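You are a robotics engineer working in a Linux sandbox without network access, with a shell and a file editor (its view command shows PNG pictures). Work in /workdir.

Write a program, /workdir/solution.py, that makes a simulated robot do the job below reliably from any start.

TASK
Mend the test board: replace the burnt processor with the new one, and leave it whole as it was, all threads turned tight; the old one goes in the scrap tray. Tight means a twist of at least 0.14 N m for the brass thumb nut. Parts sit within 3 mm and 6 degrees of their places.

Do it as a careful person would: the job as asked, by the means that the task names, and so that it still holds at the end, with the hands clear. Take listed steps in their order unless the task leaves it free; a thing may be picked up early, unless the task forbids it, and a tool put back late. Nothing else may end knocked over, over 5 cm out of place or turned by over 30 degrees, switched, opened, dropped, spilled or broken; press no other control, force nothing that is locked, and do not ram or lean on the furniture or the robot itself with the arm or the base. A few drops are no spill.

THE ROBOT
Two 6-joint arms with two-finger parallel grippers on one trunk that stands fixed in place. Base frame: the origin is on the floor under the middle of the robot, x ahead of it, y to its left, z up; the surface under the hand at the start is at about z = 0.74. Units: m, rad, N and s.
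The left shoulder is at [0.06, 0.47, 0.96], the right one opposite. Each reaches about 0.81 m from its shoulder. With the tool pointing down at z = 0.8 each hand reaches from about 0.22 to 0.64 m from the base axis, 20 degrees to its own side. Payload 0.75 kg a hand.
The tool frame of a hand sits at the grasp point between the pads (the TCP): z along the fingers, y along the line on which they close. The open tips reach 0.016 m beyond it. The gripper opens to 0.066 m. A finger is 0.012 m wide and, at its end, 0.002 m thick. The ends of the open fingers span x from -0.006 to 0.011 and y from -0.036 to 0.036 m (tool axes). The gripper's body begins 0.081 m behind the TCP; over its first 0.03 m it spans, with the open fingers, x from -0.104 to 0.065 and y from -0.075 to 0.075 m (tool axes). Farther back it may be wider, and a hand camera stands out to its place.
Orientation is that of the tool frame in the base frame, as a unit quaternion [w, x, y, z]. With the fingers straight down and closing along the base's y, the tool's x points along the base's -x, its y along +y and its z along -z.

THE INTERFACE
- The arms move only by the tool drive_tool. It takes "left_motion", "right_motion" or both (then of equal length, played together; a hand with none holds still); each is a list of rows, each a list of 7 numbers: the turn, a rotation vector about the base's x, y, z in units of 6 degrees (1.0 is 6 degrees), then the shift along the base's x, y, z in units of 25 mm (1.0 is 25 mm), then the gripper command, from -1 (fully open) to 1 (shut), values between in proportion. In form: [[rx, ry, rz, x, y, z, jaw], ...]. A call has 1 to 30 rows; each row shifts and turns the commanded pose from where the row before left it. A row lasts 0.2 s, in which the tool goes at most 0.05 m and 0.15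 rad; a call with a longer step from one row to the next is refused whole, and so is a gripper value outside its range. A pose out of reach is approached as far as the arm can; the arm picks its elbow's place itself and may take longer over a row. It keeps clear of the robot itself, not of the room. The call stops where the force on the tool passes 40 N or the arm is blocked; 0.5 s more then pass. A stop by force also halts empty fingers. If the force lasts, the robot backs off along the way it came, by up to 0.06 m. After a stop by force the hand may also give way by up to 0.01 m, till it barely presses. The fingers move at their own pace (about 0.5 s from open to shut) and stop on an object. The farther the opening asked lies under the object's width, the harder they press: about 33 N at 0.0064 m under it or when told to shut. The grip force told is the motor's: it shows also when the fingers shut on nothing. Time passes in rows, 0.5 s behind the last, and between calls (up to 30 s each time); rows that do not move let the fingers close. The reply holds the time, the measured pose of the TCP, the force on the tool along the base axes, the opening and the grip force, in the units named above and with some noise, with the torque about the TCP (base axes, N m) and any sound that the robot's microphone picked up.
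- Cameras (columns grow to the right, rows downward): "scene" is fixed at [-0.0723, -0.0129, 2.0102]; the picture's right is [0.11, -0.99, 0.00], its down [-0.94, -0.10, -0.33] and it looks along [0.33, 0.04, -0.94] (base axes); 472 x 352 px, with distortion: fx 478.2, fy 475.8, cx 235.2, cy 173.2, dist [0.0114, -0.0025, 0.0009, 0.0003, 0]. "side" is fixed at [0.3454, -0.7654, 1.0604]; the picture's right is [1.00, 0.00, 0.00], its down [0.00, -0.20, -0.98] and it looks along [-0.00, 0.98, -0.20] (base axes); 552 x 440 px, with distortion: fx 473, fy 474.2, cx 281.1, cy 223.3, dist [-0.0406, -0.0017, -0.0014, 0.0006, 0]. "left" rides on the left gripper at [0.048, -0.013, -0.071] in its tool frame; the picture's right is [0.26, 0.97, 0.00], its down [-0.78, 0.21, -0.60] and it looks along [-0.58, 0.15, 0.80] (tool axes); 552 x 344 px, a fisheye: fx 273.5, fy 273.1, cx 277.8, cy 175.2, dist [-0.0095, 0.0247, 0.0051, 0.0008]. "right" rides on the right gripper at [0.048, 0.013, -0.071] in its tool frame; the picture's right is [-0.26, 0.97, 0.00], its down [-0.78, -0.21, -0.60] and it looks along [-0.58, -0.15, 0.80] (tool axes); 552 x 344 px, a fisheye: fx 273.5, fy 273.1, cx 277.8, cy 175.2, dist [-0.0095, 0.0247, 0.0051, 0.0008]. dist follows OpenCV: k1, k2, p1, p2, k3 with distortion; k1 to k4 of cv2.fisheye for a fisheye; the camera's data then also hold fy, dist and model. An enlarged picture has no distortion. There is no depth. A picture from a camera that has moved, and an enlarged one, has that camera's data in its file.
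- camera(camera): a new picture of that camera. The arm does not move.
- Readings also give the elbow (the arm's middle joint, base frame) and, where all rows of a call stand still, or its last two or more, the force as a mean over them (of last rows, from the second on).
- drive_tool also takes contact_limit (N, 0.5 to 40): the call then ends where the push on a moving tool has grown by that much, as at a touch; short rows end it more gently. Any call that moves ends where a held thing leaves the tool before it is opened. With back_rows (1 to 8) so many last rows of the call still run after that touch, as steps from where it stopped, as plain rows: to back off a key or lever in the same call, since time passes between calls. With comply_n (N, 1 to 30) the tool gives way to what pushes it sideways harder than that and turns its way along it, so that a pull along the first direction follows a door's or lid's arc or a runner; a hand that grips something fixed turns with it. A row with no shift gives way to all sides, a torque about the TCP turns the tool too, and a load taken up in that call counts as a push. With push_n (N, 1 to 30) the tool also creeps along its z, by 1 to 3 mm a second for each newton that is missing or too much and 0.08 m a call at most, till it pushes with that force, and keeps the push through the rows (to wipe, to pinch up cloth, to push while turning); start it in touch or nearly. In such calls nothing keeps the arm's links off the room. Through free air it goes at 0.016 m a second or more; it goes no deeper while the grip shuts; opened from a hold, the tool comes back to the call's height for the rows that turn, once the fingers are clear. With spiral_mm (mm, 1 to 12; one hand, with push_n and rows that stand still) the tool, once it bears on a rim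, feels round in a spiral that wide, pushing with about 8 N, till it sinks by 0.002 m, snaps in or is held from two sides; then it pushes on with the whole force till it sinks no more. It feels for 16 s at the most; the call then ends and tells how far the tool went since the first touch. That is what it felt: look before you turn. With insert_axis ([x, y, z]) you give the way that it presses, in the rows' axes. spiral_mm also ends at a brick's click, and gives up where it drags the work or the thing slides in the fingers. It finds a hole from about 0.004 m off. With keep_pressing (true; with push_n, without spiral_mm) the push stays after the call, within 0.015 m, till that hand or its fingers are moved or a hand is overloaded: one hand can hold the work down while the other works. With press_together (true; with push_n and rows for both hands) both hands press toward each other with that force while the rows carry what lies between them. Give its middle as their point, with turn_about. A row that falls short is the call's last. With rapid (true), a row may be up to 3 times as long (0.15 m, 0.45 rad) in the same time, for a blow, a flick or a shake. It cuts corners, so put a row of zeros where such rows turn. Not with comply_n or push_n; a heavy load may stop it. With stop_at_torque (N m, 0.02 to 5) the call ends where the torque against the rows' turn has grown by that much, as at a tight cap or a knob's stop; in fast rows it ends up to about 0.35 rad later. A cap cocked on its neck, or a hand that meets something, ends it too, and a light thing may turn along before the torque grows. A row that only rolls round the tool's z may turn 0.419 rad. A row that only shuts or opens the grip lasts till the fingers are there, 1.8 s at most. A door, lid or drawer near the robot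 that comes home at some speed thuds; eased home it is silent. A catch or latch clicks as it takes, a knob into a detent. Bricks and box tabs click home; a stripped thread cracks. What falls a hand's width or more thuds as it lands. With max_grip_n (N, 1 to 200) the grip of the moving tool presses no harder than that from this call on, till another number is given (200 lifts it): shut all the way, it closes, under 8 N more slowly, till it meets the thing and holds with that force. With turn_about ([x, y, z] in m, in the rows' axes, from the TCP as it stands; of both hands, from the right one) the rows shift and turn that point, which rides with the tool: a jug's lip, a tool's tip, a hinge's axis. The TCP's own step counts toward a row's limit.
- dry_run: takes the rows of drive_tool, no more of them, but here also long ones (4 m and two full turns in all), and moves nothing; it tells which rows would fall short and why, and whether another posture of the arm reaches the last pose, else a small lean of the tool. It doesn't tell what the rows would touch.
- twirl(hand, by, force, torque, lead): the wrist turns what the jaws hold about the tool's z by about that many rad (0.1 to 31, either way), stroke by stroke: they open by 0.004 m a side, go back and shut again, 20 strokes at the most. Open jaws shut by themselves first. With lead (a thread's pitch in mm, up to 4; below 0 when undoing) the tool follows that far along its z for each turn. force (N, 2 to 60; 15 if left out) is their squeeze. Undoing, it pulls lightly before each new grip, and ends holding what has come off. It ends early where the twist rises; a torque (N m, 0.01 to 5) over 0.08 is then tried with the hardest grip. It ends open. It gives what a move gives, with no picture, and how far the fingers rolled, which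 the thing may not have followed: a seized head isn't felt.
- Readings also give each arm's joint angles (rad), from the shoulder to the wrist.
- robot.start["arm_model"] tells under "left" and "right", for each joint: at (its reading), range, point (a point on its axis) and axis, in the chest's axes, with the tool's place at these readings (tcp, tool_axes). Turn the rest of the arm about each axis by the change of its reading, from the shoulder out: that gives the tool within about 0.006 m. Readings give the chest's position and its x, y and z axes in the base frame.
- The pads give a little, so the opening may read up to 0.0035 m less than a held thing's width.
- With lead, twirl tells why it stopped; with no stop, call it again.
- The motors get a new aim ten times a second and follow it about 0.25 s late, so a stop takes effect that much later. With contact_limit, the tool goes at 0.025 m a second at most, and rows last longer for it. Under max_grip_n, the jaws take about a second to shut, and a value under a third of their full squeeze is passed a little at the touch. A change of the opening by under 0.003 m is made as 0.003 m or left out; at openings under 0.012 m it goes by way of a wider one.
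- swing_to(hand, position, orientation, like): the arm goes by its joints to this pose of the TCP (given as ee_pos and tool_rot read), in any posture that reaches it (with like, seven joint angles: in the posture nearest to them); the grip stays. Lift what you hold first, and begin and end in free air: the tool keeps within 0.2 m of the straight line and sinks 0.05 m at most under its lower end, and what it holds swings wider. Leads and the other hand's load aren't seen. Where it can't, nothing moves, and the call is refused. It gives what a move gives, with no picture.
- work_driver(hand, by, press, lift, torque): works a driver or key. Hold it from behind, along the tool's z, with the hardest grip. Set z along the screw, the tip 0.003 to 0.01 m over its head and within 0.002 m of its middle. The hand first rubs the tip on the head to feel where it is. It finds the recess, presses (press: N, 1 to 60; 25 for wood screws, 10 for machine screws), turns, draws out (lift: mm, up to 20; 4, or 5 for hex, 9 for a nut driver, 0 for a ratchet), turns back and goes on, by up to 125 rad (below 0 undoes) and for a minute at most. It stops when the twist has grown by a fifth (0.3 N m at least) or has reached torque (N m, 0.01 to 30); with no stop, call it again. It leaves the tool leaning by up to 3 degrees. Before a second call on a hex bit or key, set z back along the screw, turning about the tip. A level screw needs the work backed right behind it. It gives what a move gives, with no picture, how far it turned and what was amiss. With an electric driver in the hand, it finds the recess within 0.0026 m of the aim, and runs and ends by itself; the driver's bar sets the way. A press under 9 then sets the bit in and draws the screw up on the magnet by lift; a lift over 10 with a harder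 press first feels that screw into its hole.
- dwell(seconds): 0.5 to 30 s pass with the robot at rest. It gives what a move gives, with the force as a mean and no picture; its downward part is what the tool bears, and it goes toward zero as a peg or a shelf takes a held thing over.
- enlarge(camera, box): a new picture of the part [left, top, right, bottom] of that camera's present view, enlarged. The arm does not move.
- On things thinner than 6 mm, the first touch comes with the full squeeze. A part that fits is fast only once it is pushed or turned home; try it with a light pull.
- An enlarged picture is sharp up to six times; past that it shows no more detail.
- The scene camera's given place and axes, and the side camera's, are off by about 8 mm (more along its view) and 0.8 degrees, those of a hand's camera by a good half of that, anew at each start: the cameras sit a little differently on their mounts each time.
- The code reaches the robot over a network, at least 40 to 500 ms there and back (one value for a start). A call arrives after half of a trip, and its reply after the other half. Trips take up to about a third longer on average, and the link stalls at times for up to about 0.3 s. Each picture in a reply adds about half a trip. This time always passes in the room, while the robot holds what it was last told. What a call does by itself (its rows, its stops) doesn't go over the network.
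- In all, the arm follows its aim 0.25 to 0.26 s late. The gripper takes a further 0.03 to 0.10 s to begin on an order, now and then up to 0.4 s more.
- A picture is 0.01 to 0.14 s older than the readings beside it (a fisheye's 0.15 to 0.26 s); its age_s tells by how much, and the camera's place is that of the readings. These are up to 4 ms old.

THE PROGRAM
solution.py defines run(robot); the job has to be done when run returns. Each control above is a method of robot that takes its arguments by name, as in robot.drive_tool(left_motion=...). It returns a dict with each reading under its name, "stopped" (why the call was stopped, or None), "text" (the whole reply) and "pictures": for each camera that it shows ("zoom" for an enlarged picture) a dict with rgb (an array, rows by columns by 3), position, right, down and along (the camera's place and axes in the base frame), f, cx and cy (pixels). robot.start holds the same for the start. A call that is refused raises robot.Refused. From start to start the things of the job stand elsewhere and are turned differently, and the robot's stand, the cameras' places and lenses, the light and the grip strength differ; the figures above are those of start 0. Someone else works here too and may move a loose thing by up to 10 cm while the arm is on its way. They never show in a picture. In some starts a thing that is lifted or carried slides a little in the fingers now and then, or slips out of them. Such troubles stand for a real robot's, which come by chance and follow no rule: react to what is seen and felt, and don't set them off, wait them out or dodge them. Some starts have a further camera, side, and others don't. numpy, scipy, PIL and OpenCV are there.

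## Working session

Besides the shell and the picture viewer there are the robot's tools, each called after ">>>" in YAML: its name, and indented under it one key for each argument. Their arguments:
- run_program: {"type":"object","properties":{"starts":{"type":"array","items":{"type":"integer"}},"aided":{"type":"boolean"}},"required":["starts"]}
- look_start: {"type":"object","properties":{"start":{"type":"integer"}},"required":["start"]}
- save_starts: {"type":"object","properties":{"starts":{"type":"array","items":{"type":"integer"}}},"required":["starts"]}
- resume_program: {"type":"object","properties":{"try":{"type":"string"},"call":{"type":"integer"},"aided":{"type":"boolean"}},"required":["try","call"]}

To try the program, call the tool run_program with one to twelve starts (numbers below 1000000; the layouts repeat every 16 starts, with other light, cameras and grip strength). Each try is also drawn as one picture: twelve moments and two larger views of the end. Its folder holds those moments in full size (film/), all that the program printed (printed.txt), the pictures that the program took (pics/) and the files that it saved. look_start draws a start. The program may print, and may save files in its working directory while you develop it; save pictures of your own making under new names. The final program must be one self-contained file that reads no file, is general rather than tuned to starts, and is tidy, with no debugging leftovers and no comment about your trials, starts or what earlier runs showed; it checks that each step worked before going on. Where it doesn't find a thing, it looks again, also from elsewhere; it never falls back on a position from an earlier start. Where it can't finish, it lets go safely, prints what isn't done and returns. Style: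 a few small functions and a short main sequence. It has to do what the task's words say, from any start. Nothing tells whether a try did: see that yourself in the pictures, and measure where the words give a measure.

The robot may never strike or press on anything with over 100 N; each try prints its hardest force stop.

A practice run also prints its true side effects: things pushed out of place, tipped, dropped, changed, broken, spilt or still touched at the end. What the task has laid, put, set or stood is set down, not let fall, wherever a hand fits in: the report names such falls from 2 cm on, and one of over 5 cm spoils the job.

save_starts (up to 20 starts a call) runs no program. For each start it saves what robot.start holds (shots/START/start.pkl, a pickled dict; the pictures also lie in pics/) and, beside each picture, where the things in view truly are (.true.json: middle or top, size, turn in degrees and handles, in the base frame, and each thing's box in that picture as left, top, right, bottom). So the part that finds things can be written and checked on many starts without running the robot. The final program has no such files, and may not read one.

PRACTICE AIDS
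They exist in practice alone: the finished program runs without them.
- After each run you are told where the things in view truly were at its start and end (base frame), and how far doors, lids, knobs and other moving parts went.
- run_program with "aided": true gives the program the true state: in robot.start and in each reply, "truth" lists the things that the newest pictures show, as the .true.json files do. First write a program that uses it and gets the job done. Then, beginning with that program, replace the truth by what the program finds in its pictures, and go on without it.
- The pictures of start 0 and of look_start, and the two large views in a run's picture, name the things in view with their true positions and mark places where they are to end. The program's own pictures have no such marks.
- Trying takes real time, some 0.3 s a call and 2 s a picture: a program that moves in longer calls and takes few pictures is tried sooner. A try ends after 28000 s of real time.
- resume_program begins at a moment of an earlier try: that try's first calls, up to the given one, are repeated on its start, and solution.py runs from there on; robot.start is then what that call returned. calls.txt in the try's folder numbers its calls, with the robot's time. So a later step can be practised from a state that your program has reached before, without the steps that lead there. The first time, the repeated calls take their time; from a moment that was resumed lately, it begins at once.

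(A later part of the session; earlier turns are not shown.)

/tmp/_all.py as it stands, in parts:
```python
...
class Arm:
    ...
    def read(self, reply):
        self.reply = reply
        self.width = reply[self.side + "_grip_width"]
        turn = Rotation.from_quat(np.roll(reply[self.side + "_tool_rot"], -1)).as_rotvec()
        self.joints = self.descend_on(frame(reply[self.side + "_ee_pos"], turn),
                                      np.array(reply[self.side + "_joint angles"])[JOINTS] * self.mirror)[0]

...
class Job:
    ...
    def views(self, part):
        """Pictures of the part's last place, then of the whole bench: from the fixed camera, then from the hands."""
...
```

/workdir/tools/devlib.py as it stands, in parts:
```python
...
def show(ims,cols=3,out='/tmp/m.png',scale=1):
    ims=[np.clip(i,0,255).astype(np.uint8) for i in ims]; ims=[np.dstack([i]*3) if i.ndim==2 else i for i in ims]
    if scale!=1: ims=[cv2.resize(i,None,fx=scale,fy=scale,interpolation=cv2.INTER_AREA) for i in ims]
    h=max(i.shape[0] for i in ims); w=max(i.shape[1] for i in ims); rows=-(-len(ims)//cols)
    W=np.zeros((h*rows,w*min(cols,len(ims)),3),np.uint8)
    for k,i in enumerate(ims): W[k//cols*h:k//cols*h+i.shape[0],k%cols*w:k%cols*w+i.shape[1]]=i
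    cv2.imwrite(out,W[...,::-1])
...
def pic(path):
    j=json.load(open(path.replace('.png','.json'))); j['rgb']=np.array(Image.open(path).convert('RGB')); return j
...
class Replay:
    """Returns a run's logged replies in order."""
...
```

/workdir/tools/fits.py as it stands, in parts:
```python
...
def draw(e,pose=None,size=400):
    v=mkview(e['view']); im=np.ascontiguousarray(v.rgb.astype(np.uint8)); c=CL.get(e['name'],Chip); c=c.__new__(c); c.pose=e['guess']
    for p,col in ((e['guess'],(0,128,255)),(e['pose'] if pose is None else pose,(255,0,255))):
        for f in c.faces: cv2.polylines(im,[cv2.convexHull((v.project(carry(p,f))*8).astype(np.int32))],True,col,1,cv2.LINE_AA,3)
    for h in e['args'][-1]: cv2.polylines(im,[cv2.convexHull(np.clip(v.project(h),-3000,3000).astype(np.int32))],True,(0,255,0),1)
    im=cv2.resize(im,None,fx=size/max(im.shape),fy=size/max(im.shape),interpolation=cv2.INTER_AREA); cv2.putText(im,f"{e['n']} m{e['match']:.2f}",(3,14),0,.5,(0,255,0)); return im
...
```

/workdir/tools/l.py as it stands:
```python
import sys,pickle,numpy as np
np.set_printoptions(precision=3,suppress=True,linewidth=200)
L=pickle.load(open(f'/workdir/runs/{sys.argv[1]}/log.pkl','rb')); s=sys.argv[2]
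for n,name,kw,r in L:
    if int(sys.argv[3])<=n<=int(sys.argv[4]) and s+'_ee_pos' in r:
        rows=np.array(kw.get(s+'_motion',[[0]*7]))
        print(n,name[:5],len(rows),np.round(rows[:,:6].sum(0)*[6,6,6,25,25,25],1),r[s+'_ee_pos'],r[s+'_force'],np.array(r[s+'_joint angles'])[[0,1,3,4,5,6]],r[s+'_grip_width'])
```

```bash
cd /workdir && cat src/z_dev.py exp/full.py tools/build.sh tools/x.sh tools/s.sh tools/t.sh tools/fits.py tools/devlib.py
```

```text
# ======== DEV ONLY
import pickle, time, traceback, functools
np.set_printoptions(precision=1, suppress=True, linewidth=200)
LOG = []; TR = open('trace.txt', 'w'); VIEWS = []; R = [None]
def tr(*a): print(f'{R[0].n:4d}', *a, file=TR, flush=True)
class Spy:
    def __init__(s, robot):
        s._r = robot; s.start = robot.start; s.Refused = robot.Refused; s.n = 0; s.truth = {}; R[0] = s; s.note(robot.start)
    def note(s, r):
        for i, t in enumerate(r.get('truth') or []):
            if 'centre' in t: s.truth.setdefault(t['name'], []); s.truth[t['name']] = [u for u in r['truth'] if u['name'] == t['name']]
    def __getattr__(s, name):
        def call(**kw):
            r = getattr(s._r, name)(**kw); s.n += 1; s.note(r)
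            extra = [f'{k}={v}' for k, v in r.items() if k not in ('text', 'truth', 'pictures', 'time', 'taken', 'stopped') and not k.startswith(('left_', 'right_', 'chest', 'left joints', 'right joints')) and 'times' not in k and not k.startswith(('stops so', 'stopped in'))]
            if r.get('stopped') or extra: tr(f'   !! [{name}] {str(r.get("stopped"))[:90]}', *extra)
            LOG.append((s.n, name, kw, {k: v for k, v in r.items() if k != 'pictures'}))
            return r
        return call
def pp(p): return f'{(p[:3,3]-(0,0,TABLE))/MM} y{yaw_of(p)/DEG:.1f} t{tilt_of(p)/DEG:.1f}'
def true_of(name):
    T = R[0].truth; key = {'left nut': 'brass thumb nut', 'right nut': 'brass thumb nut', 'finned block': 'finned aluminium block', 'clamp bar': 'black clamp bar'}.get(name, name)
    if key not in T or not ORIGIN: return ''
    return ' T:' + ' '.join(f"({(t['centre'][0]-ORIGIN[0])/MM:.0f},{(t['centre'][1]-ORIGIN[1])/MM:.0f},{(t['foot_top_z'][0]-TABLE)/MM:.0f} y{t['yaw']+90:.0f} t{t['tilt']})" for t in T[key])
ORIGIN = []
def wrap(cls, name, after):
    f = getattr(cls, name)
    @functools.wraps(f)
    def g(self, *a, **k):
        try: r = f(self, *a, **k)
        except Trouble as t: tr(f'   xx {name}: {t}'); raise
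        txt = after(self, r, *a, **k)
        if txt: tr(f'{name}:', txt)
        return r
    setattr(cls, name, g)
def st(h): return f'{h.side[0]} {pp(h.pose())} F{np.array(h.reply[h.side + "_force"])} w{h.width/MM:.1f} g{h.reply[h.side + "_grasp_force"]}'
def _fit(s, r, view, pose, *a):
    VIEWS.append(dict(n=R[0].n, name=s.name, view={**view.__dict__, 'rgb': view.rgb.astype(np.uint8)}, guess=pose, args=a, pose=r[0], match=r[1]))
    return f'{s.name} {pp(r[0])} d{gap(r[0], pose)[3:]/MM} m{r[1]:.2f}' + true_of(s.name)
wrap(Part, 'fit', _fit)
wrap(Arm, 'locate', lambda s, r: None if r else 'FAILED')
_trim = Arm.trim
def trim(s, goal, *a):
    n = R[0].n; g = s.pose(s.solve(goal)); _trim(s, goal, *a)
    if R[0].n - n > 6: tr(f'trim: {R[0].n - n} calls, miss {gap(s.pose(), g)[3:]/MM}')
Arm.trim = trim
wrap(Arm, 'calibrate', lambda s, r: f'{s.side} {s.error[:6]/DEG} {s.error[6:12]/MM}')
wrap(Arm, 'roll', lambda s, r, *a, **k: f'q{s.joints[5]:.2f} lag {(s.joints[5]-s.aim[5])*1000:.0f} T{s.reply[s.side + "_torque"][2]} z{(s.pose()[2,3]-TABLE)/MM:.1f} w{s.width/MM:.1f}' if s.opening == 0 else None)
wrap(Hand, 'lower', lambda s, r, goal, *a: st(s) + f' off {gap(s.pose(), goal)[3:]/MM}')
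wrap(Arm, 'drive', lambda s, r, *a, **k: SINK and SINK.append((s.pose()[:3, 3] - SINK[0][:3, 3]) / MM))
SINK = []; _sink = Arm.sink
def sink(s, goal, *a):
    SINK[:] = [goal]; _sink(s, goal, *a); tr('sink:', *[f'{p[0]:.1f},{p[1]:.1f},{p[2]:.1f}' for p in SINK[1:]], f'F{s.reply[s.side + "_force"][2]}'); SINK[:] = []
Arm.sink = sink
wrap(Hand, 'close_on', lambda s, r, *a: st(s))
wrap(Hand, 'comes_off', lambda s, r, n: f'{r} ' + st(s))
wrap(Hand, 'check_hold', lambda s, r: f'{s.hold[:3,3]/MM} tilt {s.hold[:2,2]/DEG}')
wrap(Job, 'find', lambda s, r, p: f'{p.name} {pp(p.pose)}' + true_of(p.name))
wrap(Job, 'set_aside', lambda s, r, p, *a: f'{p.name} {pp(r)}')
wrap(Job, 'turning_place', lambda s, r, *a: f'{pp(r)}')
wrap(Hand, 'regrip', lambda s, r, n, a: f'z{(n.pose[2,3]-TABLE)/MM:.2f}')
def save_state(job, k):
    import copy
    def strip(o): return {k: v for k, v in o.__dict__.items() if k != 'robot'}
    class P(pickle.Pickler):
        def persistent_id(s, o): return 'robot' if o is R[0] else None
        def reducer_override(s, o):
            if type(o).__name__ in CLASSES: return (dict, ((('__c', type(o).__name__),),), None, None, iter(o.__dict__.items()))
            return NotImplemented
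    P(open(f's{k}.pkl', 'wb')).dump(dict(job=job, origin=list(ORIGIN), n=R[0].n))
CLASSES = ('Job', 'Hand', 'Bench', 'View', 'Nut', 'Block', 'Chip', 'Tray', 'Bar')
def load_state(path):
    class U(pickle.Unpickler):
        def persistent_load(s, i): return R[0]
    d = U(open(path, 'rb')).load(); made = {}
    def build(o):
        if isinstance(o, list): return [build(v) for v in o]
        if isinstance(o, dict) and '__c' in o:
            if id(o) not in made:
                c = globals()[o['__c']]; made[id(o)] = x = c.__new__(c); x.__dict__.update({k: build(v) for k, v in o.items() if k != '__c'})
            return made[id(o)]
        return o
    ORIGIN[:] = d['origin']; R[0].n = d['n']; job = build(d['job']); fresh = Job.__new__(Job); job.robot = R[0]
    for h in job.hands:
        if not hasattr(h, 'mirror'): h.mirror = m = np.array([h.sign, 1, 1, h.sign, 1, h.sign]); h.zero = h.zero * m; h.axes = h.axes * m[:, None]; h.joints = h.joints * m; h.aim = h.aim * m; h.last_seen = h.last_seen * m; h.error[:6] *= m
    if not hasattr(job, 'bar'): job.bar = Bar('clamp bar', SEAT @ SLOT); job.spare = None
    return job
def side_look(bench, p, half=0.05, start=0):
    v = View(pickle.load(open('/workdir/shots/%d/start.pkl' % start, 'rb'))['pictures']['side']); v.pose = bench.base @ v.pose
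    R[0].enlarge(camera='side', box=v.box_round(np.array(p) + cuboid(2*half, 0, -half*.8, half*.8)))
_recover = Job.recover
def recover(s): tr('#### RECOVER', str(__import__('sys').exc_info()[1])[:100]); _recover(s)
Job.recover = recover
real_run = run
def run(robot):
    robot = Spy(robot)
    if 'finned aluminium block' in robot.truth and robot.start['time'] < 1: ORIGIN[:] = robot.truth['finned aluminium block'][0]['centre']
    try: experiment(robot)
    except Exception as e: tr(traceback.format_exc()); print('FAILED', repr(e)[:200])
    finally: pickle.dump(LOG, open('log.pkl', 'wb')); pickle.dump(VIEWS, open('views.pkl', 'wb'))
RESUME = None
def experiment(robot):
    job, first = (load_state(RESUME[0]), RESUME[1]) if RESUME else (Job(robot), 0)
    for k, step in list(enumerate(job.steps()))[first:]:
        if k: save_state(job, k)
        tr(f'==== step {k}'); job.persist(step)
    print('DONE')
#!/bin/bash
# build.sh [exp file [run step]]
cd /workdir; cat src/[a-y]_*.py > solution.py
if [ -n "$1" ]; then cat src/z_dev.py "$1" >> solution.py; fi
if [ -n "$2" ]; then echo "RESUME = ('/workdir/runs/$2/s$3.pkl', $3)" >> solution.py; grep "==== step $3" runs/$2/trace.txt; fi
python3 -m py_compile solution.py
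#!/bin/bash
# x.sh run_start [lines before]: trace round each trouble
grep -v '^ *File\|^    [a-z~^]\|^      [ a-z~^]' /workdir/runs/$1/trace.txt | grep -v "roll:" | grep -B${2:-5} "RECOVER\|Traceback" | cut -c1-${3:-190}
#!/bin/bash
# s.sh run: steps and troubles of each start
for r in /workdir/runs/$1*; do echo "== ${r##*/}"; grep "====\|RECOVER" $r/trace.txt | cut -c1-75 | tr '\n' ';' | sed 's/==== step/s/g; s/#### RECOVER/!/g; s/  */ /g'; echo; done
#!/bin/bash
# t.sh run [from step] [to step] [hide pattern]: trace without rolls
cat /workdir/runs/$1*/trace.txt | grep -v '^ *File\|^    [a-z~^]\|^      [ a-z~^]' | awk -v a=${2:-0} -v b=${3:-99} '/==== step/{k=$4} k>=a && k<b' | grep -v "${4:-roll:}"
# fits.py run idx... : draw fits
import sys
exec(open('/workdir/tools/devlib.py').read())
CL={'left nut':Nut,'right nut':Nut,'finned block':Block,'scrap tray':Tray,'clamp bar':Bar}
def draw(e,pose=None,size=400):
    v=mkview(e['view']); im=np.ascontiguousarray(v.rgb.astype(np.uint8)); c=CL.get(e['name'],Chip); c=c.__new__(c); c.pose=e['guess']
    for p,col in ((e['guess'],(0,128,255)),(e['pose'] if pose is None else pose,(255,0,255))):
        for f in c.faces: cv2.polylines(im,[cv2.convexHull((v.project(carry(p,f))*8).astype(np.int32))],True,col,1,cv2.LINE_AA,3)
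    for h in e['args'][-1]: cv2.polylines(im,[cv2.convexHull(np.clip(v.project(h),-3000,3000).astype(np.int32))],True,(0,255,0),1)
    im=cv2.resize(im,None,fx=size/max(im.shape),fy=size/max(im.shape),interpolation=cv2.INTER_AREA); cv2.putText(im,f"{e['n']} m{e['match']:.2f}",(3,14),0,.5,(0,255,0)); return im
if __name__=='__main__':
    V=pickle.load(open(glob.glob(f'/workdir/runs/{sys.argv[1]}*/views.pkl')[0],'rb'))
    sel=[V[i] if i<0 else min(V,key=lambda e:abs(e['n']-i)) for i in map(int,sys.argv[2:])]
    show([draw(e) for e in sel],4)
import glob,pickle,json,os
_src=''.join(open(f).read() for f in sorted(glob.glob('/workdir/src/[a-y]_*.py')))
exec(compile(_src,'/tmp/_all.py','exec')); open('/tmp/_all.py','w').write(_src)
np.set_printoptions(precision=2,suppress=True,linewidth=200)
def show(ims,cols=3,out='/tmp/m.png',scale=1):
    ims=[np.clip(i,0,255).astype(np.uint8) for i in ims]; ims=[np.dstack([i]*3) if i.ndim==2 else i for i in ims]
    if scale!=1: ims=[cv2.resize(i,None,fx=scale,fy=scale,interpolation=cv2.INTER_AREA) for i in ims]
    h=max(i.shape[0] for i in ims); w=max(i.shape[1] for i in ims); rows=-(-len(ims)//cols)
    W=np.zeros((h*rows,w*min(cols,len(ims)),3),np.uint8)
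    for k,i in enumerate(ims): W[k//cols*h:k//cols*h+i.shape[0],k%cols*w:k%cols*w+i.shape[1]]=i
    cv2.imwrite(out,W[...,::-1])
from PIL import Image
def pic(path):
    j=json.load(open(path.replace('.png','.json'))); j['rgb']=np.array(Image.open(path).convert('RGB')); return j
def state(path):
    d=pickle.load(open(path,'rb')); bench=Bench.__new__(Bench); bench.__dict__.update(d['bench']); arms={}
    for s in ('left','right'):
        a=Arm.__new__(Arm); a.__dict__.update(d[s]); a.bench=bench; arms[s]=a
    return bench,arms,d
def pnp(view,known,start):
    view.pose=start
    for reach in (40,8,3):
        pairs=match_print(view,known,reach)
        if pairs is None: return None
        P=view.pose
        f=least_squares(lambda x: softened((view.project(pairs[0],nudged(P,x[3:],x[:3]))-pairs[1]).ravel(),.5),np.zeros(6),x_scale=.01)
        view.pose=nudged(P,f.x[3:],f.x[:3])
    return view.pose,len(pairs[0]),np.sqrt((f.fun**2).mean())
def mkview(d):
    v=View.__new__(View); v.__dict__.update(d); v.rgb=v.rgb.astype(np.float32); return v
def data(pat,tag):
    out=[]
    for f in sorted(glob.glob(f'/workdir/runs/{pat}/data.pkl')):
        d=pickle.load(open(f,'rb'))
        for e in d['D']:
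            if e['tag']==tag: e['view']=mkview(e['view']); e['run']=f.split('/')[-2]; e['start_truth']=d['truth']; out.append(e)
    return out
class _Rob: pass
def load_job(path):
    class U(pickle.Unpickler):
        def persistent_load(s, i): return None
    d = U(open(path, 'rb')).load(); made = {}
    def build(o):
        if isinstance(o, list): return [build(v) for v in o]
        if isinstance(o, dict) and '__c' in o:
            if id(o) not in made:
                c = globals()[o['__c']]; made[id(o)] = x = c.__new__(c); x.__dict__.update({k: build(v) for k, v in o.items() if k != '__c'})
            return made[id(o)]
        return o
    return build(d['job'])
def scene_view(job, path):
    v = View(pic(path)); v.pose = job.bench.shift @ v.pose; return v
class Done(BaseException): pass
class Replay:
    """Returns a run's logged replies in order."""
    class Refused(Exception): pass
    def __init__(s, run, n, until=1e9):
        s.log = pickle.load(open(f'/workdir/runs/{run}/log.pkl', 'rb')); s.until = until
        files = [f for f in sorted(glob.glob(f'/workdir/runs/{run}/pics/*.png'), key=lambda f: int(f.split('/')[-1].split('_')[0])) if '/000_' not in f]
        shots = [e[0] for e in s.log if e[1] in ('camera', 'enlarge')]
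        s.files = dict(zip(shots, files[-len(shots):])); s.by = {e[0]: e for e in s.log}; s.n = n
    def __getattr__(s, name):
        def call(**kw):
            s.n += 1
            if s.n > s.until or s.n not in s.by: raise Done()
            n, was, _, r = s.by[s.n]; assert was == name, (n, was, name)
            if n in s.files: r = dict(r, pictures={'zoom' if name == 'enlarge' else kw['camera']: pic(s.files[n])})
            return r
        return call
def replay(run, step, until):
    class U(pickle.Unpickler):
        def persistent_load(s, i): return None
    n = U(open(f'/workdir/runs/{run}/s{step}.pkl', 'rb')).load()['n']
    job = load_job(f'/workdir/runs/{run}/s{step}.pkl'); rob = Replay(run, n, until)
    for o in (job, job.bench, *job.hands): o.robot = rob
    return job, rob
def play_from(job, step):
    try:
        for st in job.steps()[step:]: job.persist(st)
    except Done: pass
```

```bash
cd /workdir && tools/s.sh 045; tools/x.sh 045_start3
```

```text
== 045_start10
 0 s 0; 33 s 1; 158 s 2; 247 ! stopped in row 12 (left hand): the arm was blocked (hand ; 340 s 3; 388 s 4; 523 s 5; 552 ! the new processor is not as it should be; 641 ! the new processor is nowhere to be seen; 704 ! the new processor is nowhere to be seen; 767 ! the new processor is nowhere to be seen; 830 ! the new processor is nowhere to be seen; 893 ! the new processor is nowhere to be seen; tr(f's {k}'); job.persist(step);
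== 045_start13
 0 s 0; 34 s 1; 169 s 2; 304 s 3; 361 s 4; 429 s 5; 464 ! the new processor is not as it should be; 519 ! the new processor is not as it should be; 591 ! the new processor is not as it should be; 618 ! the new processor is not as it should be; 645 ! the new processor is not as it should be; 672 ! the new processor is not as it should be; tr(f's {k}'); job.persist(step);
== 045_start3
 0 s 0; 33 s 1; 168 s 2; 311 s 3; 360 s 4; 425 s 5; 454 ! the new processor is not as it should be; 514 ! the new processor is not as it should be; 552 ! the new processor is not as it should be; 561 ! the new processor is not as it should be; 570 ! the new processor is not as it should be; 579 ! the new processor is not as it should be; tr(f's {k}'); job.persist(step);
== 045_start4
 0 s 0; 35 s 1; 182 s 2; 323 s 3; 377 s 4; 443 s 5; 568 s 6; 640 s 7; 793 s 8; 947 s 9;1008 s 10;1047 ! stopped in row 1 (left hand): the held thing left the too;1126 s 11;1237 s 12;
== 045_start5
 0 s 0; 35 s 1; 170 s 2; 303 s 3; 355 s 4; 427 s 5; 453 ! the new processor is not as it should be; 533 s 6; 599 s 7; 741 s 8; 895 s 9; 945 s 10;1000 s 11;1047 s 12;
== 045_start6
 0 s 0; 35 s 1; 182 s 2; 347 s 3; 393 s 4; 463 s 5; 521 s 6; 604 s 7; 775 s 8; 943 s 9;1029 s 10;1086 s 11;1137 s 12;
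 454 fit: new processor [-138.6 -144.8   50.6] y28.6 t2.0 d[ 1.2 -1.7  3.4] m0.31 T:(-137,-148,51 y28 t1)
 454 fit: new processor [-138.5 -144.8   50.4] y28.6 t2.6 d[ 1.2 -1.7  6.2] m0.30 T:(-137,-148,51 y28 t1)
 454 fit: new processor [-138.2 -142.1   45.6] y28.4 t1.8 d[1.5 1.  4.4] m0.13 T:(-137,-148,51 y28 t1)
 454 fit: new processor [-140.2 -143.4   37.7] y28.8 t0.2 d[-0.4 -0.3 -0.5] m0.09 T:(-137,-148,51 y28 t1)
 454    xx check_hold: the new processor is not as it should be
 454 #### RECOVER the new processor is not as it should be
--
 514 fit: new processor [-130.5 -152.5   51.4] y29.2 t1.1 d[ 1.1 -1.6  3.2] m0.29 T:(-128,-155,52 y29 t0)
 514 fit: new processor [-130.5 -152.5   51.2] y29.2 t1.7 d[ 1.1 -1.7  6. ] m0.30 T:(-128,-155,52 y29 t0)
 514 fit: new processor [-130.4 -150.1   47.4] y29.1 t1.5 d[1.1 0.8 5.2] m0.14 T:(-128,-155,52 y29 t0)
 514 fit: new processor [-132.1 -151.2   39.5] y29.2 t0.3 d[-0.6 -0.3  0.3] m0.08 T:(-128,-155,52 y29 t0)
 514    xx check_hold: the new processor is not as it should be
 514 #### RECOVER the new processor is not as it should be
 537 sink: -0.7,1.1,62.0 -1.0,2.0,58.3 -0.2,1.4,55.1 0.7,-0.6,54.6 0.9,-0.6,53.5 0.8,-1.3,51.7 0.6,-0.7,49.0 0.4,-0.0,47.8 0.3,-0.1,46.4 -1.2,0.2,43.2 -0.6,0.1,41.2 -0.5,-0.3,39.6 -0.6,0.0,3
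 546 find: new processor [-118.7 -157.6    0. ] y28.8 t0.0 T:(-121,-158,0 y29 t26)
 552 fit: new processor [-123.  -155.2    5.1] y29.3 t1.3 d[-3.4  3.6  5.1] m0.47 T:(-121,-158,0 y29 t26)
 552 #### RECOVER the new processor is not as it should be
 555 find: new processor [-118.7 -157.5    0. ] y29.0 t0.0 T:(-121,-158,0 y29 t26)
 561 fit: new processor [-123.2 -154.7    6.3] y29.3 t1.3 d[-3.6  4.   6.3] m0.45 T:(-121,-158,0 y29 t26)
 561 #### RECOVER the new processor is not as it should be
 564 find: new processor [-118.6 -157.5    0. ] y29.0 t0.0 T:(-121,-158,0 y29 t26)
 570 fit: new processor [-123.2 -154.5    6.9] y29.4 t1.5 d[-3.6  4.2  6.9] m0.45 T:(-121,-158,0 y29 t26)
 570 #### RECOVER the new processor is not as it should be
 573 find: new processor [-118.7 -157.5    0. ] y28.9 t0.0 T:(-121,-158,0 y29 t26)
 579 fit: new processor [-123.  -154.9    6.1] y29.4 t1.5 d[-3.5  4.   6.1] m0.45 T:(-121,-158,0 y29 t26)
 579 #### RECOVER the new processor is not as it should be
 579 Traceback (most recent call last):
```

```bash
cd /workdir && tools/t.sh 045_start3 5 6 | head -22 | cut -c1-230; python3 - <<'E'
exec(open('/workdir/tools/fits.py').read().split("if __name__")[0])
ims=[]
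for r,n in (('3',454),('13',464),('5',453),('10',552)):
    V=pickle.load(open(f'/workdir/runs/045_start{r}/views.pkl','rb'))
    s=[e for e in V if e['n']==n]
    ims.append(draw(s[0],size=500))
show(ims,2)
E
```

```text
 425 ==== step 5
 426 find: new processor [-135.5 -142.     0. ] y28.8 t0.0 T:(-139,-142,13 y29 t0)
 432 fit: new processor [-139.1 -142.9   12. ] y28.8 t1.2 d[-1.9  2.3 12. ] m0.99 T:(-139,-142,13 y29 t0)
 438 fit: new processor [-138.9 -143.1   12.2] y28.8 t0.8 d[ 0.1 -0.3  0.2] m1.00 T:(-139,-142,13 y29 t0)
 450 sink: -0.8,1.0,11.7 -1.4,2.2,7.9 -0.8,1.1,6.2 0.3,-0.9,5.9 0.7,-1.8,6.0 1.1,-2.4,5.9 1.3,-2.9,5.9 F12.8
 450 lower: l [-136.2 -148.6   30.7] y-61.2 t179.5 F[-1.9  4.6 12.8] w32.7 g0.0 off [ 1.3 -2.9  0.9]
 452 close_on: l [-136.3 -150.    30.9] y-61.2 t179.3 F[-5.4 12.6  5.4] w27.7 g33.2
 454 fit: new processor [-138.6 -144.8   50.7] y28.6 t1.2 d[ 1.2 -1.7  0.5] m0.31 T:(-137,-148,51 y28 t1)
 454 fit: new processor [-138.6 -144.8   50.6] y28.6 t2.0 d[ 1.2 -1.7  3.4] m0.31 T:(-137,-148,51 y28 t1)
 454 fit: new processor [-138.5 -144.8   50.4] y28.6 t2.6 d[ 1.2 -1.7  6.2] m0.30 T:(-137,-148,51 y28 t1)
 454 fit: new processor [-138.2 -142.1   45.6] y28.4 t1.8 d[1.5 1.  4.4] m0.13 T:(-137,-148,51 y28 t1)
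 454 fit: new processor [-140.2 -143.4   37.7] y28.8 t0.2 d[-0.4 -0.3 -0.5] m0.09 T:(-137,-148,51 y28 t1)
 454    xx check_hold: the new processor is not as it should be
 454 #### RECOVER the new processor is not as it should be
 479 sink: -0.5,1.1,65.7 -0.9,2.0,61.9 -0.1,0.3,60.5 -0.3,1.2,55.8 -0.2,-0.3,54.8 -0.1,-0.9,53.2 0.4,-1.7,52.8 0.4,-1.8,50.4 0.6,-0.4,48.3 0.6,0.1,46.8 0.5,0.2,45.1 0.3,0.4,42.3 0.0,1.4,38.7 -0.3,-0.2,37.6 -0.3,-0.6,36.3 -0.6,0.5,
 488 find: new processor [-127.8 -150.1    0. ] y29.7 t0.0 T:(-132,-150,13 y29 t0)
 494 fit: new processor [-131.6 -150.6   12.3] y29.2 t0.7 d[-2.1  2.3 12.3] m0.99 T:(-132,-150,13 y29 t0)
 500 fit: new processor [-131.6 -150.7   12.1] y29.2 t0.5 d[ 0.  -0.1 -0.2] m1.00 T:(-132,-150,13 y29 t0)
 510 sink: -0.2,0.5,10.7 -0.7,1.4,8.0 -0.7,1.9,5.8 0.4,-0.1,5.8 0.7,-0.6,5.8 0.8,-1.2,5.6 F11.6
 510 lower: l [-129.3 -154.5   30.3] y-60.7 t179.3 F[-4.8 11.3 11.6] w32.7 g0.0 off [ 0.8 -1.2  0.6]
 512 close_on: l [-128.5 -156.1   30.7] y-60.6 t178.8 F[-0.3  1.1  5.5] w27.7 g33.0
 514 fit: new processor [-130.5 -152.6   51.5] y29.2 t0.4 d[ 1.1 -1.7  0.4] m0.30 T:(-128,-155,52 y29 t0)
```

View /tmp/m.png

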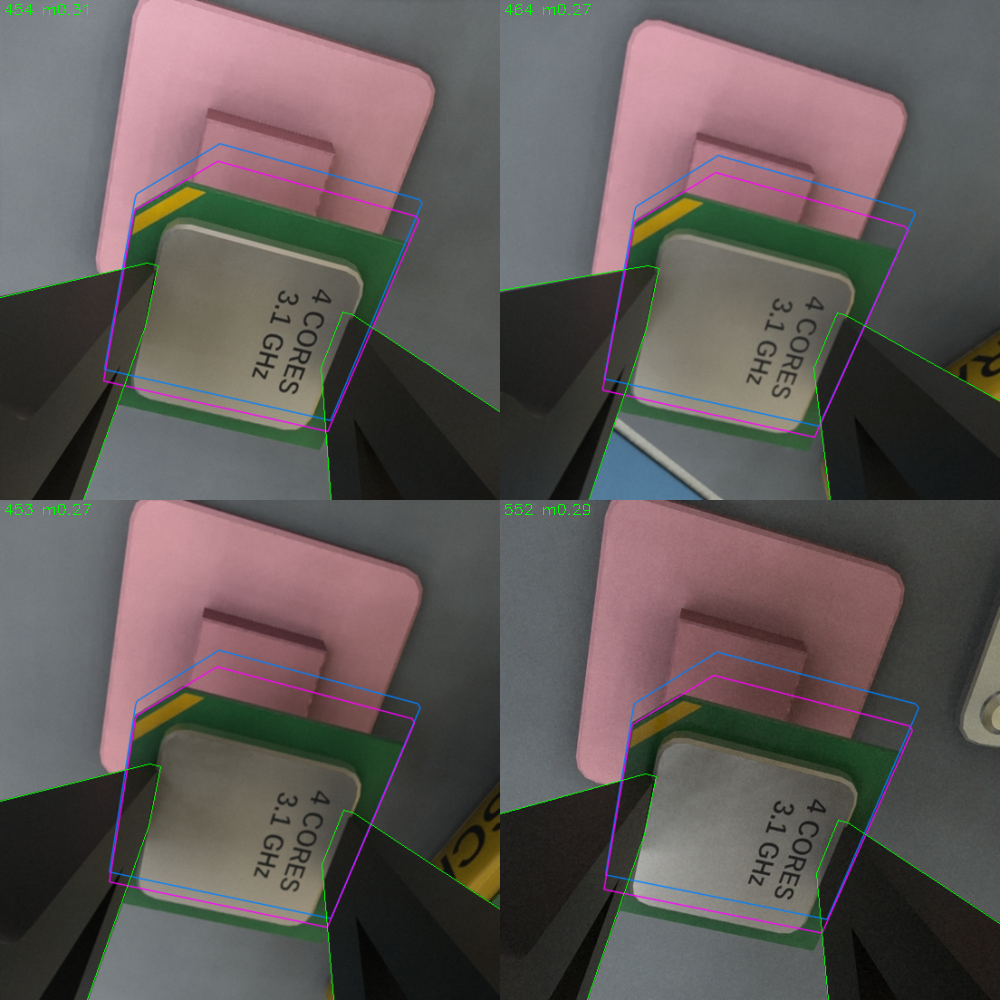

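```bash
cd /workdir && tools/t.sh 045_start10 5 6 | sed -n '1,24p' | cut -c1-600; python3 tools/l.py 045_start10 left 545 582
```

```text
 523 ==== step 5
 524 find: new processor [-145.3  -96.1    0. ] y-6.3 t0.0 T:(-147,-96,13 y-6 t0)
 530 fit: new processor [-147.6  -96.9   12.4] y-6.4 t1.1 d[-0.6  3.3 12.4] m0.99 T:(-147,-96,13 y-6 t0)
 536 fit: new processor [-147.6  -97.1   12. ] y-6.4 t0.8 d[ 0.1 -0.2 -0.4] m1.00 T:(-147,-96,13 y-6 t0)
 548 sink: -0.5,0.8,9.3 -0.9,2.0,6.2 -0.2,0.5,5.8 0.1,0.0,5.8 0.8,-1.3,5.7 1.3,-2.1,5.8 F12.1
 548 lower: l [-146.6 -102.2   30.5] y-96.5 t179.7 F[-3.5  8.3 12.1] w32.7 g0.1 off [ 1.3 -2.1  0.8]
 550 close_on: l [-145.4 -105.4   30.6] y-96.9 t178.8 F[ 5.1 -8.7 10.9] w27.8 g33.4
 552 fit: new processor [-144.5 -100.5   50.8] y-6.6 t0.8 d[-0.1 -2.9  0.3] m0.29 T:(-144,-104,51 y-7 t1)
 552 fit: new processor [-144.5 -100.6   50.8] y-6.7 t0.5 d[-0.2 -3.   3.3] m0.32 T:(-144,-104,51 y-7 t1)
 552 fit: new processor [-144.1  -97.4   50.6] y-6.5 t2.2 d[0.2 0.2 6.1] m0.19 T:(-144,-104,51 y-7 t1)
 552 fit: new processor [-144.5  -97.6   42.8] y-6.4 t0.3 d[-0.2  0.   1.3] m0.10 T:(-144,-104,51 y-7 t1)
 552 fit: new processor [-144.7  -97.5   39.3] y-6.4 t0.5 d[-0.4  0.1  0.8] m0.09 T:(-144,-104,51 y-7 t1)
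 552    xx check_hold: the new processor is not as it should be
 552 #### RECOVER the new processor is not as it should be
 573 sink: -0.6,1.1,58.2 -1.3,2.5,52.9 0.1,-0.1,51.5 0.4,-0.8,51.0 0.8,-1.4,50.1 0.4,-0.7,47.1 -0.0,-0.4,44.4 -0.0,0.1,43.0 -0.1,0.3,40.4 -0.5,1.1,36.7 -0.4,1.1,35.1 -0.1,0.6,32.3 0.5,-0.9,29.0 0.3,-0.9,28.9 0.6,-1.7,28.2 0.5,-1.5,27.2 0.5,-1.6,27.2 0.7,-1.9,27.2 F9.3
 641    xx find: the new processor is nowhere to be seen
 641 #### RECOVER the new processor is nowhere to be seen
 704    xx find: the new processor is nowhere to be seen
 704 #### RECOVER the new processor is nowhere to be seen
 767    xx find: the new processor is nowhere to be seen
 767 #### RECOVER the new processor is nowhere to be seen
 830    xx find: the new processor is nowhere to be seen
 830 #### RECOVER the new processor is nowhere to be seen
 893    xx find: the new processor is nowhere to be seen
545 drive 1 [-0.4 -0.2  0.1  0.7 -1.4 -2. ] [0.3161, -0.0325, 0.7718] [-6.6, 12.7, 6.9] [ 1.077  0.997  0.918  0.065  1.239 -0.658] 0.0327
546 drive 1 [ 0. -0.  0.  0. -0. -2.] [0.3164, -0.033, 0.7718] [-4.3, 9.7, 7.3] [ 1.077  0.998  0.918  0.065  1.237 -0.658] 0.0327
547 drive 1 [ 0. -0.  0.  0. -0. -2.] [0.3171, -0.0343, 0.7717] [-7.0, 13.4, 9.3] [ 1.077  1.     0.913  0.065  1.236 -0.658] 0.0327
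548 drive 1 [ 0. -0.  0.  0. -0. -2.] [0.3177, -0.0351, 0.7718] [-3.5, 8.3, 12.1] [ 1.077  1.002  0.911  0.065  1.232 -0.658] 0.0327
549 drive 1 [-0.6 -0.3  0.   1.5 -2.8  4.1] [0.3181, -0.0363, 0.7718] [-1.3, 4.6, 10.6] [ 1.077  1.002  0.911  0.066  1.227 -0.661] 0.0327
550 drive 1 [0. 0. 0. 0. 0. 0.] [0.319, -0.0382, 0.7719] [5.1, -8.7, 10.9] [ 1.077  1.     0.911  0.066  1.216 -0.663] 0.0278
551 drive 7 [-2.2 -1.  -0.6  3.  -5.9 64.5] [0.3186, -0.0385, 0.8103] [0.7, -2.8, -6.6] [ 1.079  0.948  0.883  0.066  1.3   -0.663] 0.0278
553 drive 1 [ 0.1  0.1 -0.  -0.1 -0.2  0.1] [0.3185, -0.0389, 0.8108] [0.6, -2.8, -6.8] [ 1.079  0.948  0.881  0.066  1.302 -0.663] 0.0278
554 drive 1 [ 0.2  0.1  0.1 -1.8  3.2 -5.2] [0.3172, -0.0366, 0.8083] [10.8, -19.4, -4.3] [ 1.079  0.942  0.901  0.066  1.292 -0.663] 0.0278
555 swing 1 [0 0 0 0 0 0] [0.3171, -0.0359, 0.8067] [-1.5, 2.5, -1.8] [ 1.079  0.941  0.908  0.066  1.286 -0.663] 0.0278
556 drive 1 [  1.2   0.5   0.   -1.8   3.9 -15.9] [0.3165, -0.0348, 0.8032] [0.9, -0.9, 3.7] [ 1.079  0.942  0.918  0.066  1.279 -0.663] 0.0278
557 drive 1 [-0.2 -0.1  0.   0.5 -0.8 -2. ] [0.3158, -0.0334, 0.7979] [-5.7, 11.2, 2.4] [ 1.079  0.951  0.918  0.066  1.278 -0.663] 0.0278
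558 drive 1 [-0.5 -0.3  0.   0.9 -1.8 -2. ] [0.3173, -0.036, 0.7965] [-3.6, 6.5, 2.0] [ 1.079  0.955  0.918  0.066  1.262 -0.663] 0.0278
559 drive 1 [ 0.   0.  -0.  -0.   0.1 -2. ] [0.3176, -0.0367, 0.796] [1.7, -2.2, 3.0] [ 1.079  0.955  0.918  0.066  1.255 -0.663] 0.0278
560 drive 1 [ 0. -0.  0.  0. -0. -2.] [0.3181, -0.0372, 0.7951] [1.4, -1.1, 3.7] [ 1.079  0.956  0.918  0.066  1.251 -0.663] 0.0278
561 drive 1 [ 0. -0.  0.  0. -0. -2.] [0.3177, -0.0365, 0.7921] [-0.6, 2.5, 2.8] [ 1.079  0.962  0.92   0.066  1.25  -0.663] 0.0278
562 drive 1 [ 0.1  0.1  0.  -0.3  0.5 -2. ] [0.3173, -0.0362, 0.7894] [1.8, -2.9, 2.5] [ 1.079  0.963  0.925  0.066  1.241 -0.663] 0.0278
563 drive 1 [ 0.1 -0.  -0.   0.   0.3 -2. ] [0.3173, -0.0357, 0.788] [1.7, -2.8, 3.2] [ 1.079  0.963  0.929  0.066  1.237 -0.663] 0.0278
564 drive 1 [-0.  -0.  -0.   0.  -0.1 -2. ] [0.3172, -0.0355, 0.7854] [-2.6, 4.4, 3.7] [ 1.079  0.969  0.93   0.066  1.236 -0.663] 0.0278
565 drive 1 [-0.1 -0.  -0.   0.1 -0.2 -2. ] [0.3168, -0.0347, 0.7817] [-5.4, 11.0, 3.0] [ 1.079  0.974  0.93   0.066  1.234 -0.665] 0.0278
566 drive 1 [-0.2 -0.1  0.1  0.4 -0.8 -2. ] [0.3169, -0.0347, 0.7801] [-6.0, 10.6, 1.8] [ 1.079  0.977  0.929  0.066  1.23  -0.665] 0.0278
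567 drive 1 [-0.2 -0.1  0.1  0.3 -0.8 -2. ] [0.3172, -0.0352, 0.7773] [-7.1, 14.6, 2.8] [ 1.079  0.984  0.923  0.066  1.23  -0.665] 0.0278
568 drive 1 [-0.1 -0.   0.   0.1 -0.4 -2. ] [0.318, -0.0367, 0.774] [1.8, -1.8, 0.9] [ 1.079  0.988  0.932  0.066  1.206 -0.665] 0.0278
569 drive 1 [ 0.2  0.1  0.  -0.3  0.7 -2. ] [0.3178, -0.0367, 0.7739] [1.6, -3.6, 1.8] [ 1.079  0.988  0.932  0.068  1.206 -0.665] 0.0278
570 drive 1 [ 0. -0.  0.  0. -0. -2.] [0.3181, -0.0374, 0.7732] [0.8, -2.6, 3.4] [ 1.079  0.988  0.934  0.068  1.201 -0.665] 0.0278
571 drive 1 [ 0. -0.  0.  0. -0. -2.] [0.318, -0.0372, 0.7722] [-4.1, 7.5, 5.3] [ 1.079  0.99   0.934  0.068  1.201 -0.665] 0.0278
572 drive 1 [ 0. -0.  0.  0. -0. -2.] [0.318, -0.0373, 0.7722] [-2.2, 4.6, 8.1] [ 1.079  0.99   0.934  0.068  1.199 -0.665] 0.0278
573 drive 1 [ 0. -0.  0.  0. -0. -2.] [0.3182, -0.0376, 0.7722] [-4.6, 7.7, 9.3] [ 1.079  0.99   0.934  0.068  1.199 -0.665] 0.0278
574 drive 1 [-1.1 -0.6  0.   1.8 -3.3 12.1] [0.3184, -0.0376, 0.7723] [-5.9, 10.9, -0.3] [ 1.079  0.99   0.934  0.066  1.197 -0.665] 0.0278
575 drive 1 [0. 0. 0. 0. 0. 0.] [0.318, -0.0392, 0.7721] [-1.1, 1.5, -1.7] [ 1.079  0.99   0.935  0.068  1.19  -0.665] 0.0321
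576 drive 5 [-1.4 -0.7 -0.2  0.7 -3.6 34.1] [0.3186, -0.0404, 0.7938] [7.1, -12.8, -5.4] [ 1.08   0.953  0.929  0.068  1.223 -0.665] 0.0321
577 swing 1 [0 0 0 0 0 0] [0.3182, -0.0393, 0.7926] [-4.5, 7.9, -2.6] [ 1.08   0.953  0.934  0.066  1.222 -0.665] 0.0321
578 drive 5 [-1.  -0.5 -0.8 -0.8  0.6 80. ] [0.3176, -0.0401, 0.8596] [2.0, -4.0, -6.5] [ 1.08   0.878  0.852  0.066  1.382 -0.668] 0.0321
579 drive 20 [  2.7   5.1  96.9 -18.1 555.6 136.1] [0.2967, 0.5082, 1.0165] [-2.6, -0.6, -5.0] [-0.218 -0.375  2.098  0.07   1.433 -0.272] 0.0321
580 swing 1 [0 0 0 0 0 0] [0.2967, 0.5083, 1.0167] [3.3, 1.3, 0.5] [-0.218 -0.375  2.098  0.07   1.435 -0.272] 0.0321
```

```bash
cd /workdir && tools/t.sh 045_start10 2 3 | sed -n '1,60p' | grep -B12 -A3 RECOVER | cut -c1-260; python3 tools/l.py 045_start10 left 236 248; tools/x.sh 045_start4 8 250
```

```text
 213 comes_off: False l [ -1.4 -59.4  61.3] y121.3 t172.5 F[-9.7 11.4  0.2] w20.0 g32.7
 220 fit: right nut [  0.  -60.4  39.5] y-0.0 t0.8 d[ 0.  -0.4 -0.3] m0.78 T:(-120,139,0 y147 t0) (0,-60,39 y-42 t0)
 227 close_on: l [  0.2 -60.   63.2] y149.1 t172.4 F[ 11.9 -14.2   3.7] w20.3 g33.3
 227 regrip: z39.63
 231 comes_off: False l [ -0.7 -60.4  62.6] y121.8 t172.3 F[ 14.3 -16.5   0.1] w20.0 g33.3
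 237 fit: right nut [ -0.  -60.4  40.4] y-0.1 t0.6 d[-0.  -0.4 -0.2] m0.80 T:(-120,139,0 y147 t0) (0,-60,40 y-71 t0)
 239 close_on: l [ -0.9 -59.5  62.2] y149.6 t172.7 F[ 5.6 -6.2  1.4] w20.3 g33.3
 239 regrip: z40.48
 243 comes_off: False l [ -0.8 -59.9  61. ] y121.3 t172.6 F[ 10.2 -11.5   1.9] w20.0 g33.0
 246    !! [drive_tool] stopped in row 12 (left hand): the arm was blocked (hand on something outside); the comman
 247    xx drive: stopped in row 12 (left hand): the arm was blocked (hand on something outside); the commanded pose is now the measured one
 247    xx regrip: stopped in row 12 (left hand): the arm was blocked (hand on something outside); the commanded pose is now the measured one
 247 #### RECOVER stopped in row 12 (left hand): the arm was blocked (hand on something outside); the commanded pose i
 254 find: right nut [  1.9 -59.6  41.4] y-0.0 t0.0 T:(-120,139,0 y147 t0) (0,-60,41 y228 t0)
 255 set_aside: right nut [-143.5  105.     0. ] y-0.0 t0.0
 261 fit: right nut [ -0.9 -60.8  40.3] y0.8 t1.3 d[-0.2 -0.3 -1.1] m0.84 T:(-120,139,0 y147 t0) (0,-60,41 y228 t0)
238 drive 1 [ 0.2  0.2 -0.  -0.9  0.9 -1.1] [0.4624, 0.008, 0.8044] [7.9, -9.1, 0.8] [ 0.833  1.068  0.672  0.072  1.274 -2.897] 0.034
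239 drive 1 [0. 0. 0. 0. 0. 0.] [0.4628, 0.0084, 0.8043] [5.6, -6.2, 1.4] [ 0.831  1.068  0.672  0.072  1.274 -2.897] 0.0203
240 drive 30 [-14.9  45.7 280.8   0.2   0.1  -0. ] [0.4628, 0.0078, 0.8033] [-12.5, 14.2, 0.7] [0.833 1.072 0.668 0.072 1.276 2.066] 0.0205
241 drive 5 [-2.5  7.6 46.8 -0.1 -0.  -0. ] [0.463, 0.008, 0.8031] [-10.1, 10.5, -0.5] [0.833 1.068 0.675 0.07  1.269 2.889] 0.02
242 drive 1 [-1.1 -1.3 -0.8  3.5 -2.6 20.7] [0.4627, 0.0078, 0.8033] [3.8, -4.1, -8.8] [0.833 1.079 0.653 0.072 1.288 2.889] 0.02
243 drive 1 [  1.1   1.3   0.8  -3.5   2.6 -20.7] [0.4632, 0.0079, 0.8031] [10.2, -11.5, 1.9] [0.831 1.073 0.663 0.073 1.278 2.89 ] 0.02
244 drive 1 [-0.3 -0.2 -0.   1.  -1.1  2. ] [0.463, 0.0079, 0.8032] [-14.9, 16.4, -3.3] [0.831 1.077 0.658 0.073 1.283 2.896] 0.02
245 drive 1 [0. 0. 0. 0. 0. 0.] [0.4635, 0.0071, 0.8007] [12.3, -12.6, -1.0] [0.831 1.08  0.66  0.073 1.274 2.904] 0.034
246 drive 17 [  18.7  -54.8 -327.2   -0.1   -0.1    0. ] [0.449, 0.017, 0.7965] [-4.5, 4.8, 1.3] [ 0.843  1.072  0.686  0.056  1.333 -0.408] 0.034
247 swing 1 [0 0 0 0 0 0] [0.4479, 0.0172, 0.7962] [-6.5, 7.0, -1.7] [ 0.843  1.072  0.688  0.059  1.335 -0.398] 0.034
248 drive 1 [0. 0. 0. 0. 0. 0.] [0.4463, 0.0149, 0.797] [4.6, -5.9, -1.1] [ 0.848  1.07   0.686  0.058  1.335 -0.407] 0.0491
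1021 fit: left nut [-0.3 59.5 39.3] y-0.2 t0.3 d[ 0.3 -0.2  0.5] m0.94 T:(0,60,38 y-14 t0) (0,-60,38 y159 t0)
1033 sink: 0.6,0.2,17.6 -0.6,0.2,14.4 -0.4,-0.0,12.6 -0.7,0.0,9.7 -0.1,-0.4,8.6 -0.0,-0.3,6.6 -0.0,1.1,4.1 0.2,0.1,1.2 0.5,-0.7,0.7 F4.1
1033 lower: l [ 0.1 59.  63.5] y124.7 t179.7 F[ 2.4 -1.8  4.1] w35.3 g0.0 off [ 0.5 -0.7  0.7]
1040 fit: left nut [-0.2 59.7 39. ] y-0.0 t0.5 d[-0.2 -0.3 -0.3] m0.96 T:(0,60,38 y-14 t0) (0,-60,38 y159 t0)
1041 close_on: l [-0.  59.2 62.9] y124.7 t179.7 F[ 0.1 -0.7  1.7] w20.2 g31.9
1041 regrip: z39.19
1046    !! [drive_tool] stopped in row 1 (left hand): the held thing left the tool; the commanded pose is now the 
1047    xx drive: stopped in row 1 (left hand): the held thing left the tool; the commanded pose is now the measured one
1047 #### RECOVER stopped in row 1 (left hand): the held thing left the tool; the commanded pose is now the measured o
```

```bash
cd /workdir && ls runs/045_start10/pics | tail -5; ls runs/045_start10/ runs/045_start10/film | head -30; python3 - <<'E'
exec(open('/workdir/tools/devlib.py').read())
log=pickle.load(open('runs/045_start10/log.pkl','rb'))
r=Replay('045_start10',0)
ns=[n for n in r.files if n>575][:14]
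print([(n,r.files[n].split('/')[-1]) for n in ns])
ims=[cv2.resize(pic(r.files[n])['rgb'],(400,400)) for n in ns[9:13]]
show(ims,4)
E
```

```text
943_zoom.png
947_zoom.json
947_zoom.png
948_zoom.json
948_zoom.png
runs/045_start10/:
calls.txt
film
film.png
log.pkl
pics
printed.txt
s1.pkl
s2.pkl
s3.pkl
s4.pkl
s5.pkl
solution.py
trace.txt
views.pkl

runs/045_start10/film:
00_0s.png
01_35s.png
02_72s.png
03_127s.png
04_182s.png
05_258s.png
06_363s.png
07_501s.png
08_689s.png
09_804s.png
10_945s.png
11_1060s.png
[(581, '627_zoom.png'), (582, '628_zoom.png'), (583, '629_zoom.png'), (584, '630_zoom.png'), (585, '631_zoom.png'), (586, '632_zoom.png'), (587, '633_zoom.png'), (588, '634_zoom.png'), (589, '635_zoom.png'), (590, '636_zoom.png'), (595, '642_zoom.png'), (596, '643_zoom.png'), (600, '647_zoom.png'), (601, '648_zoom.png')]
```

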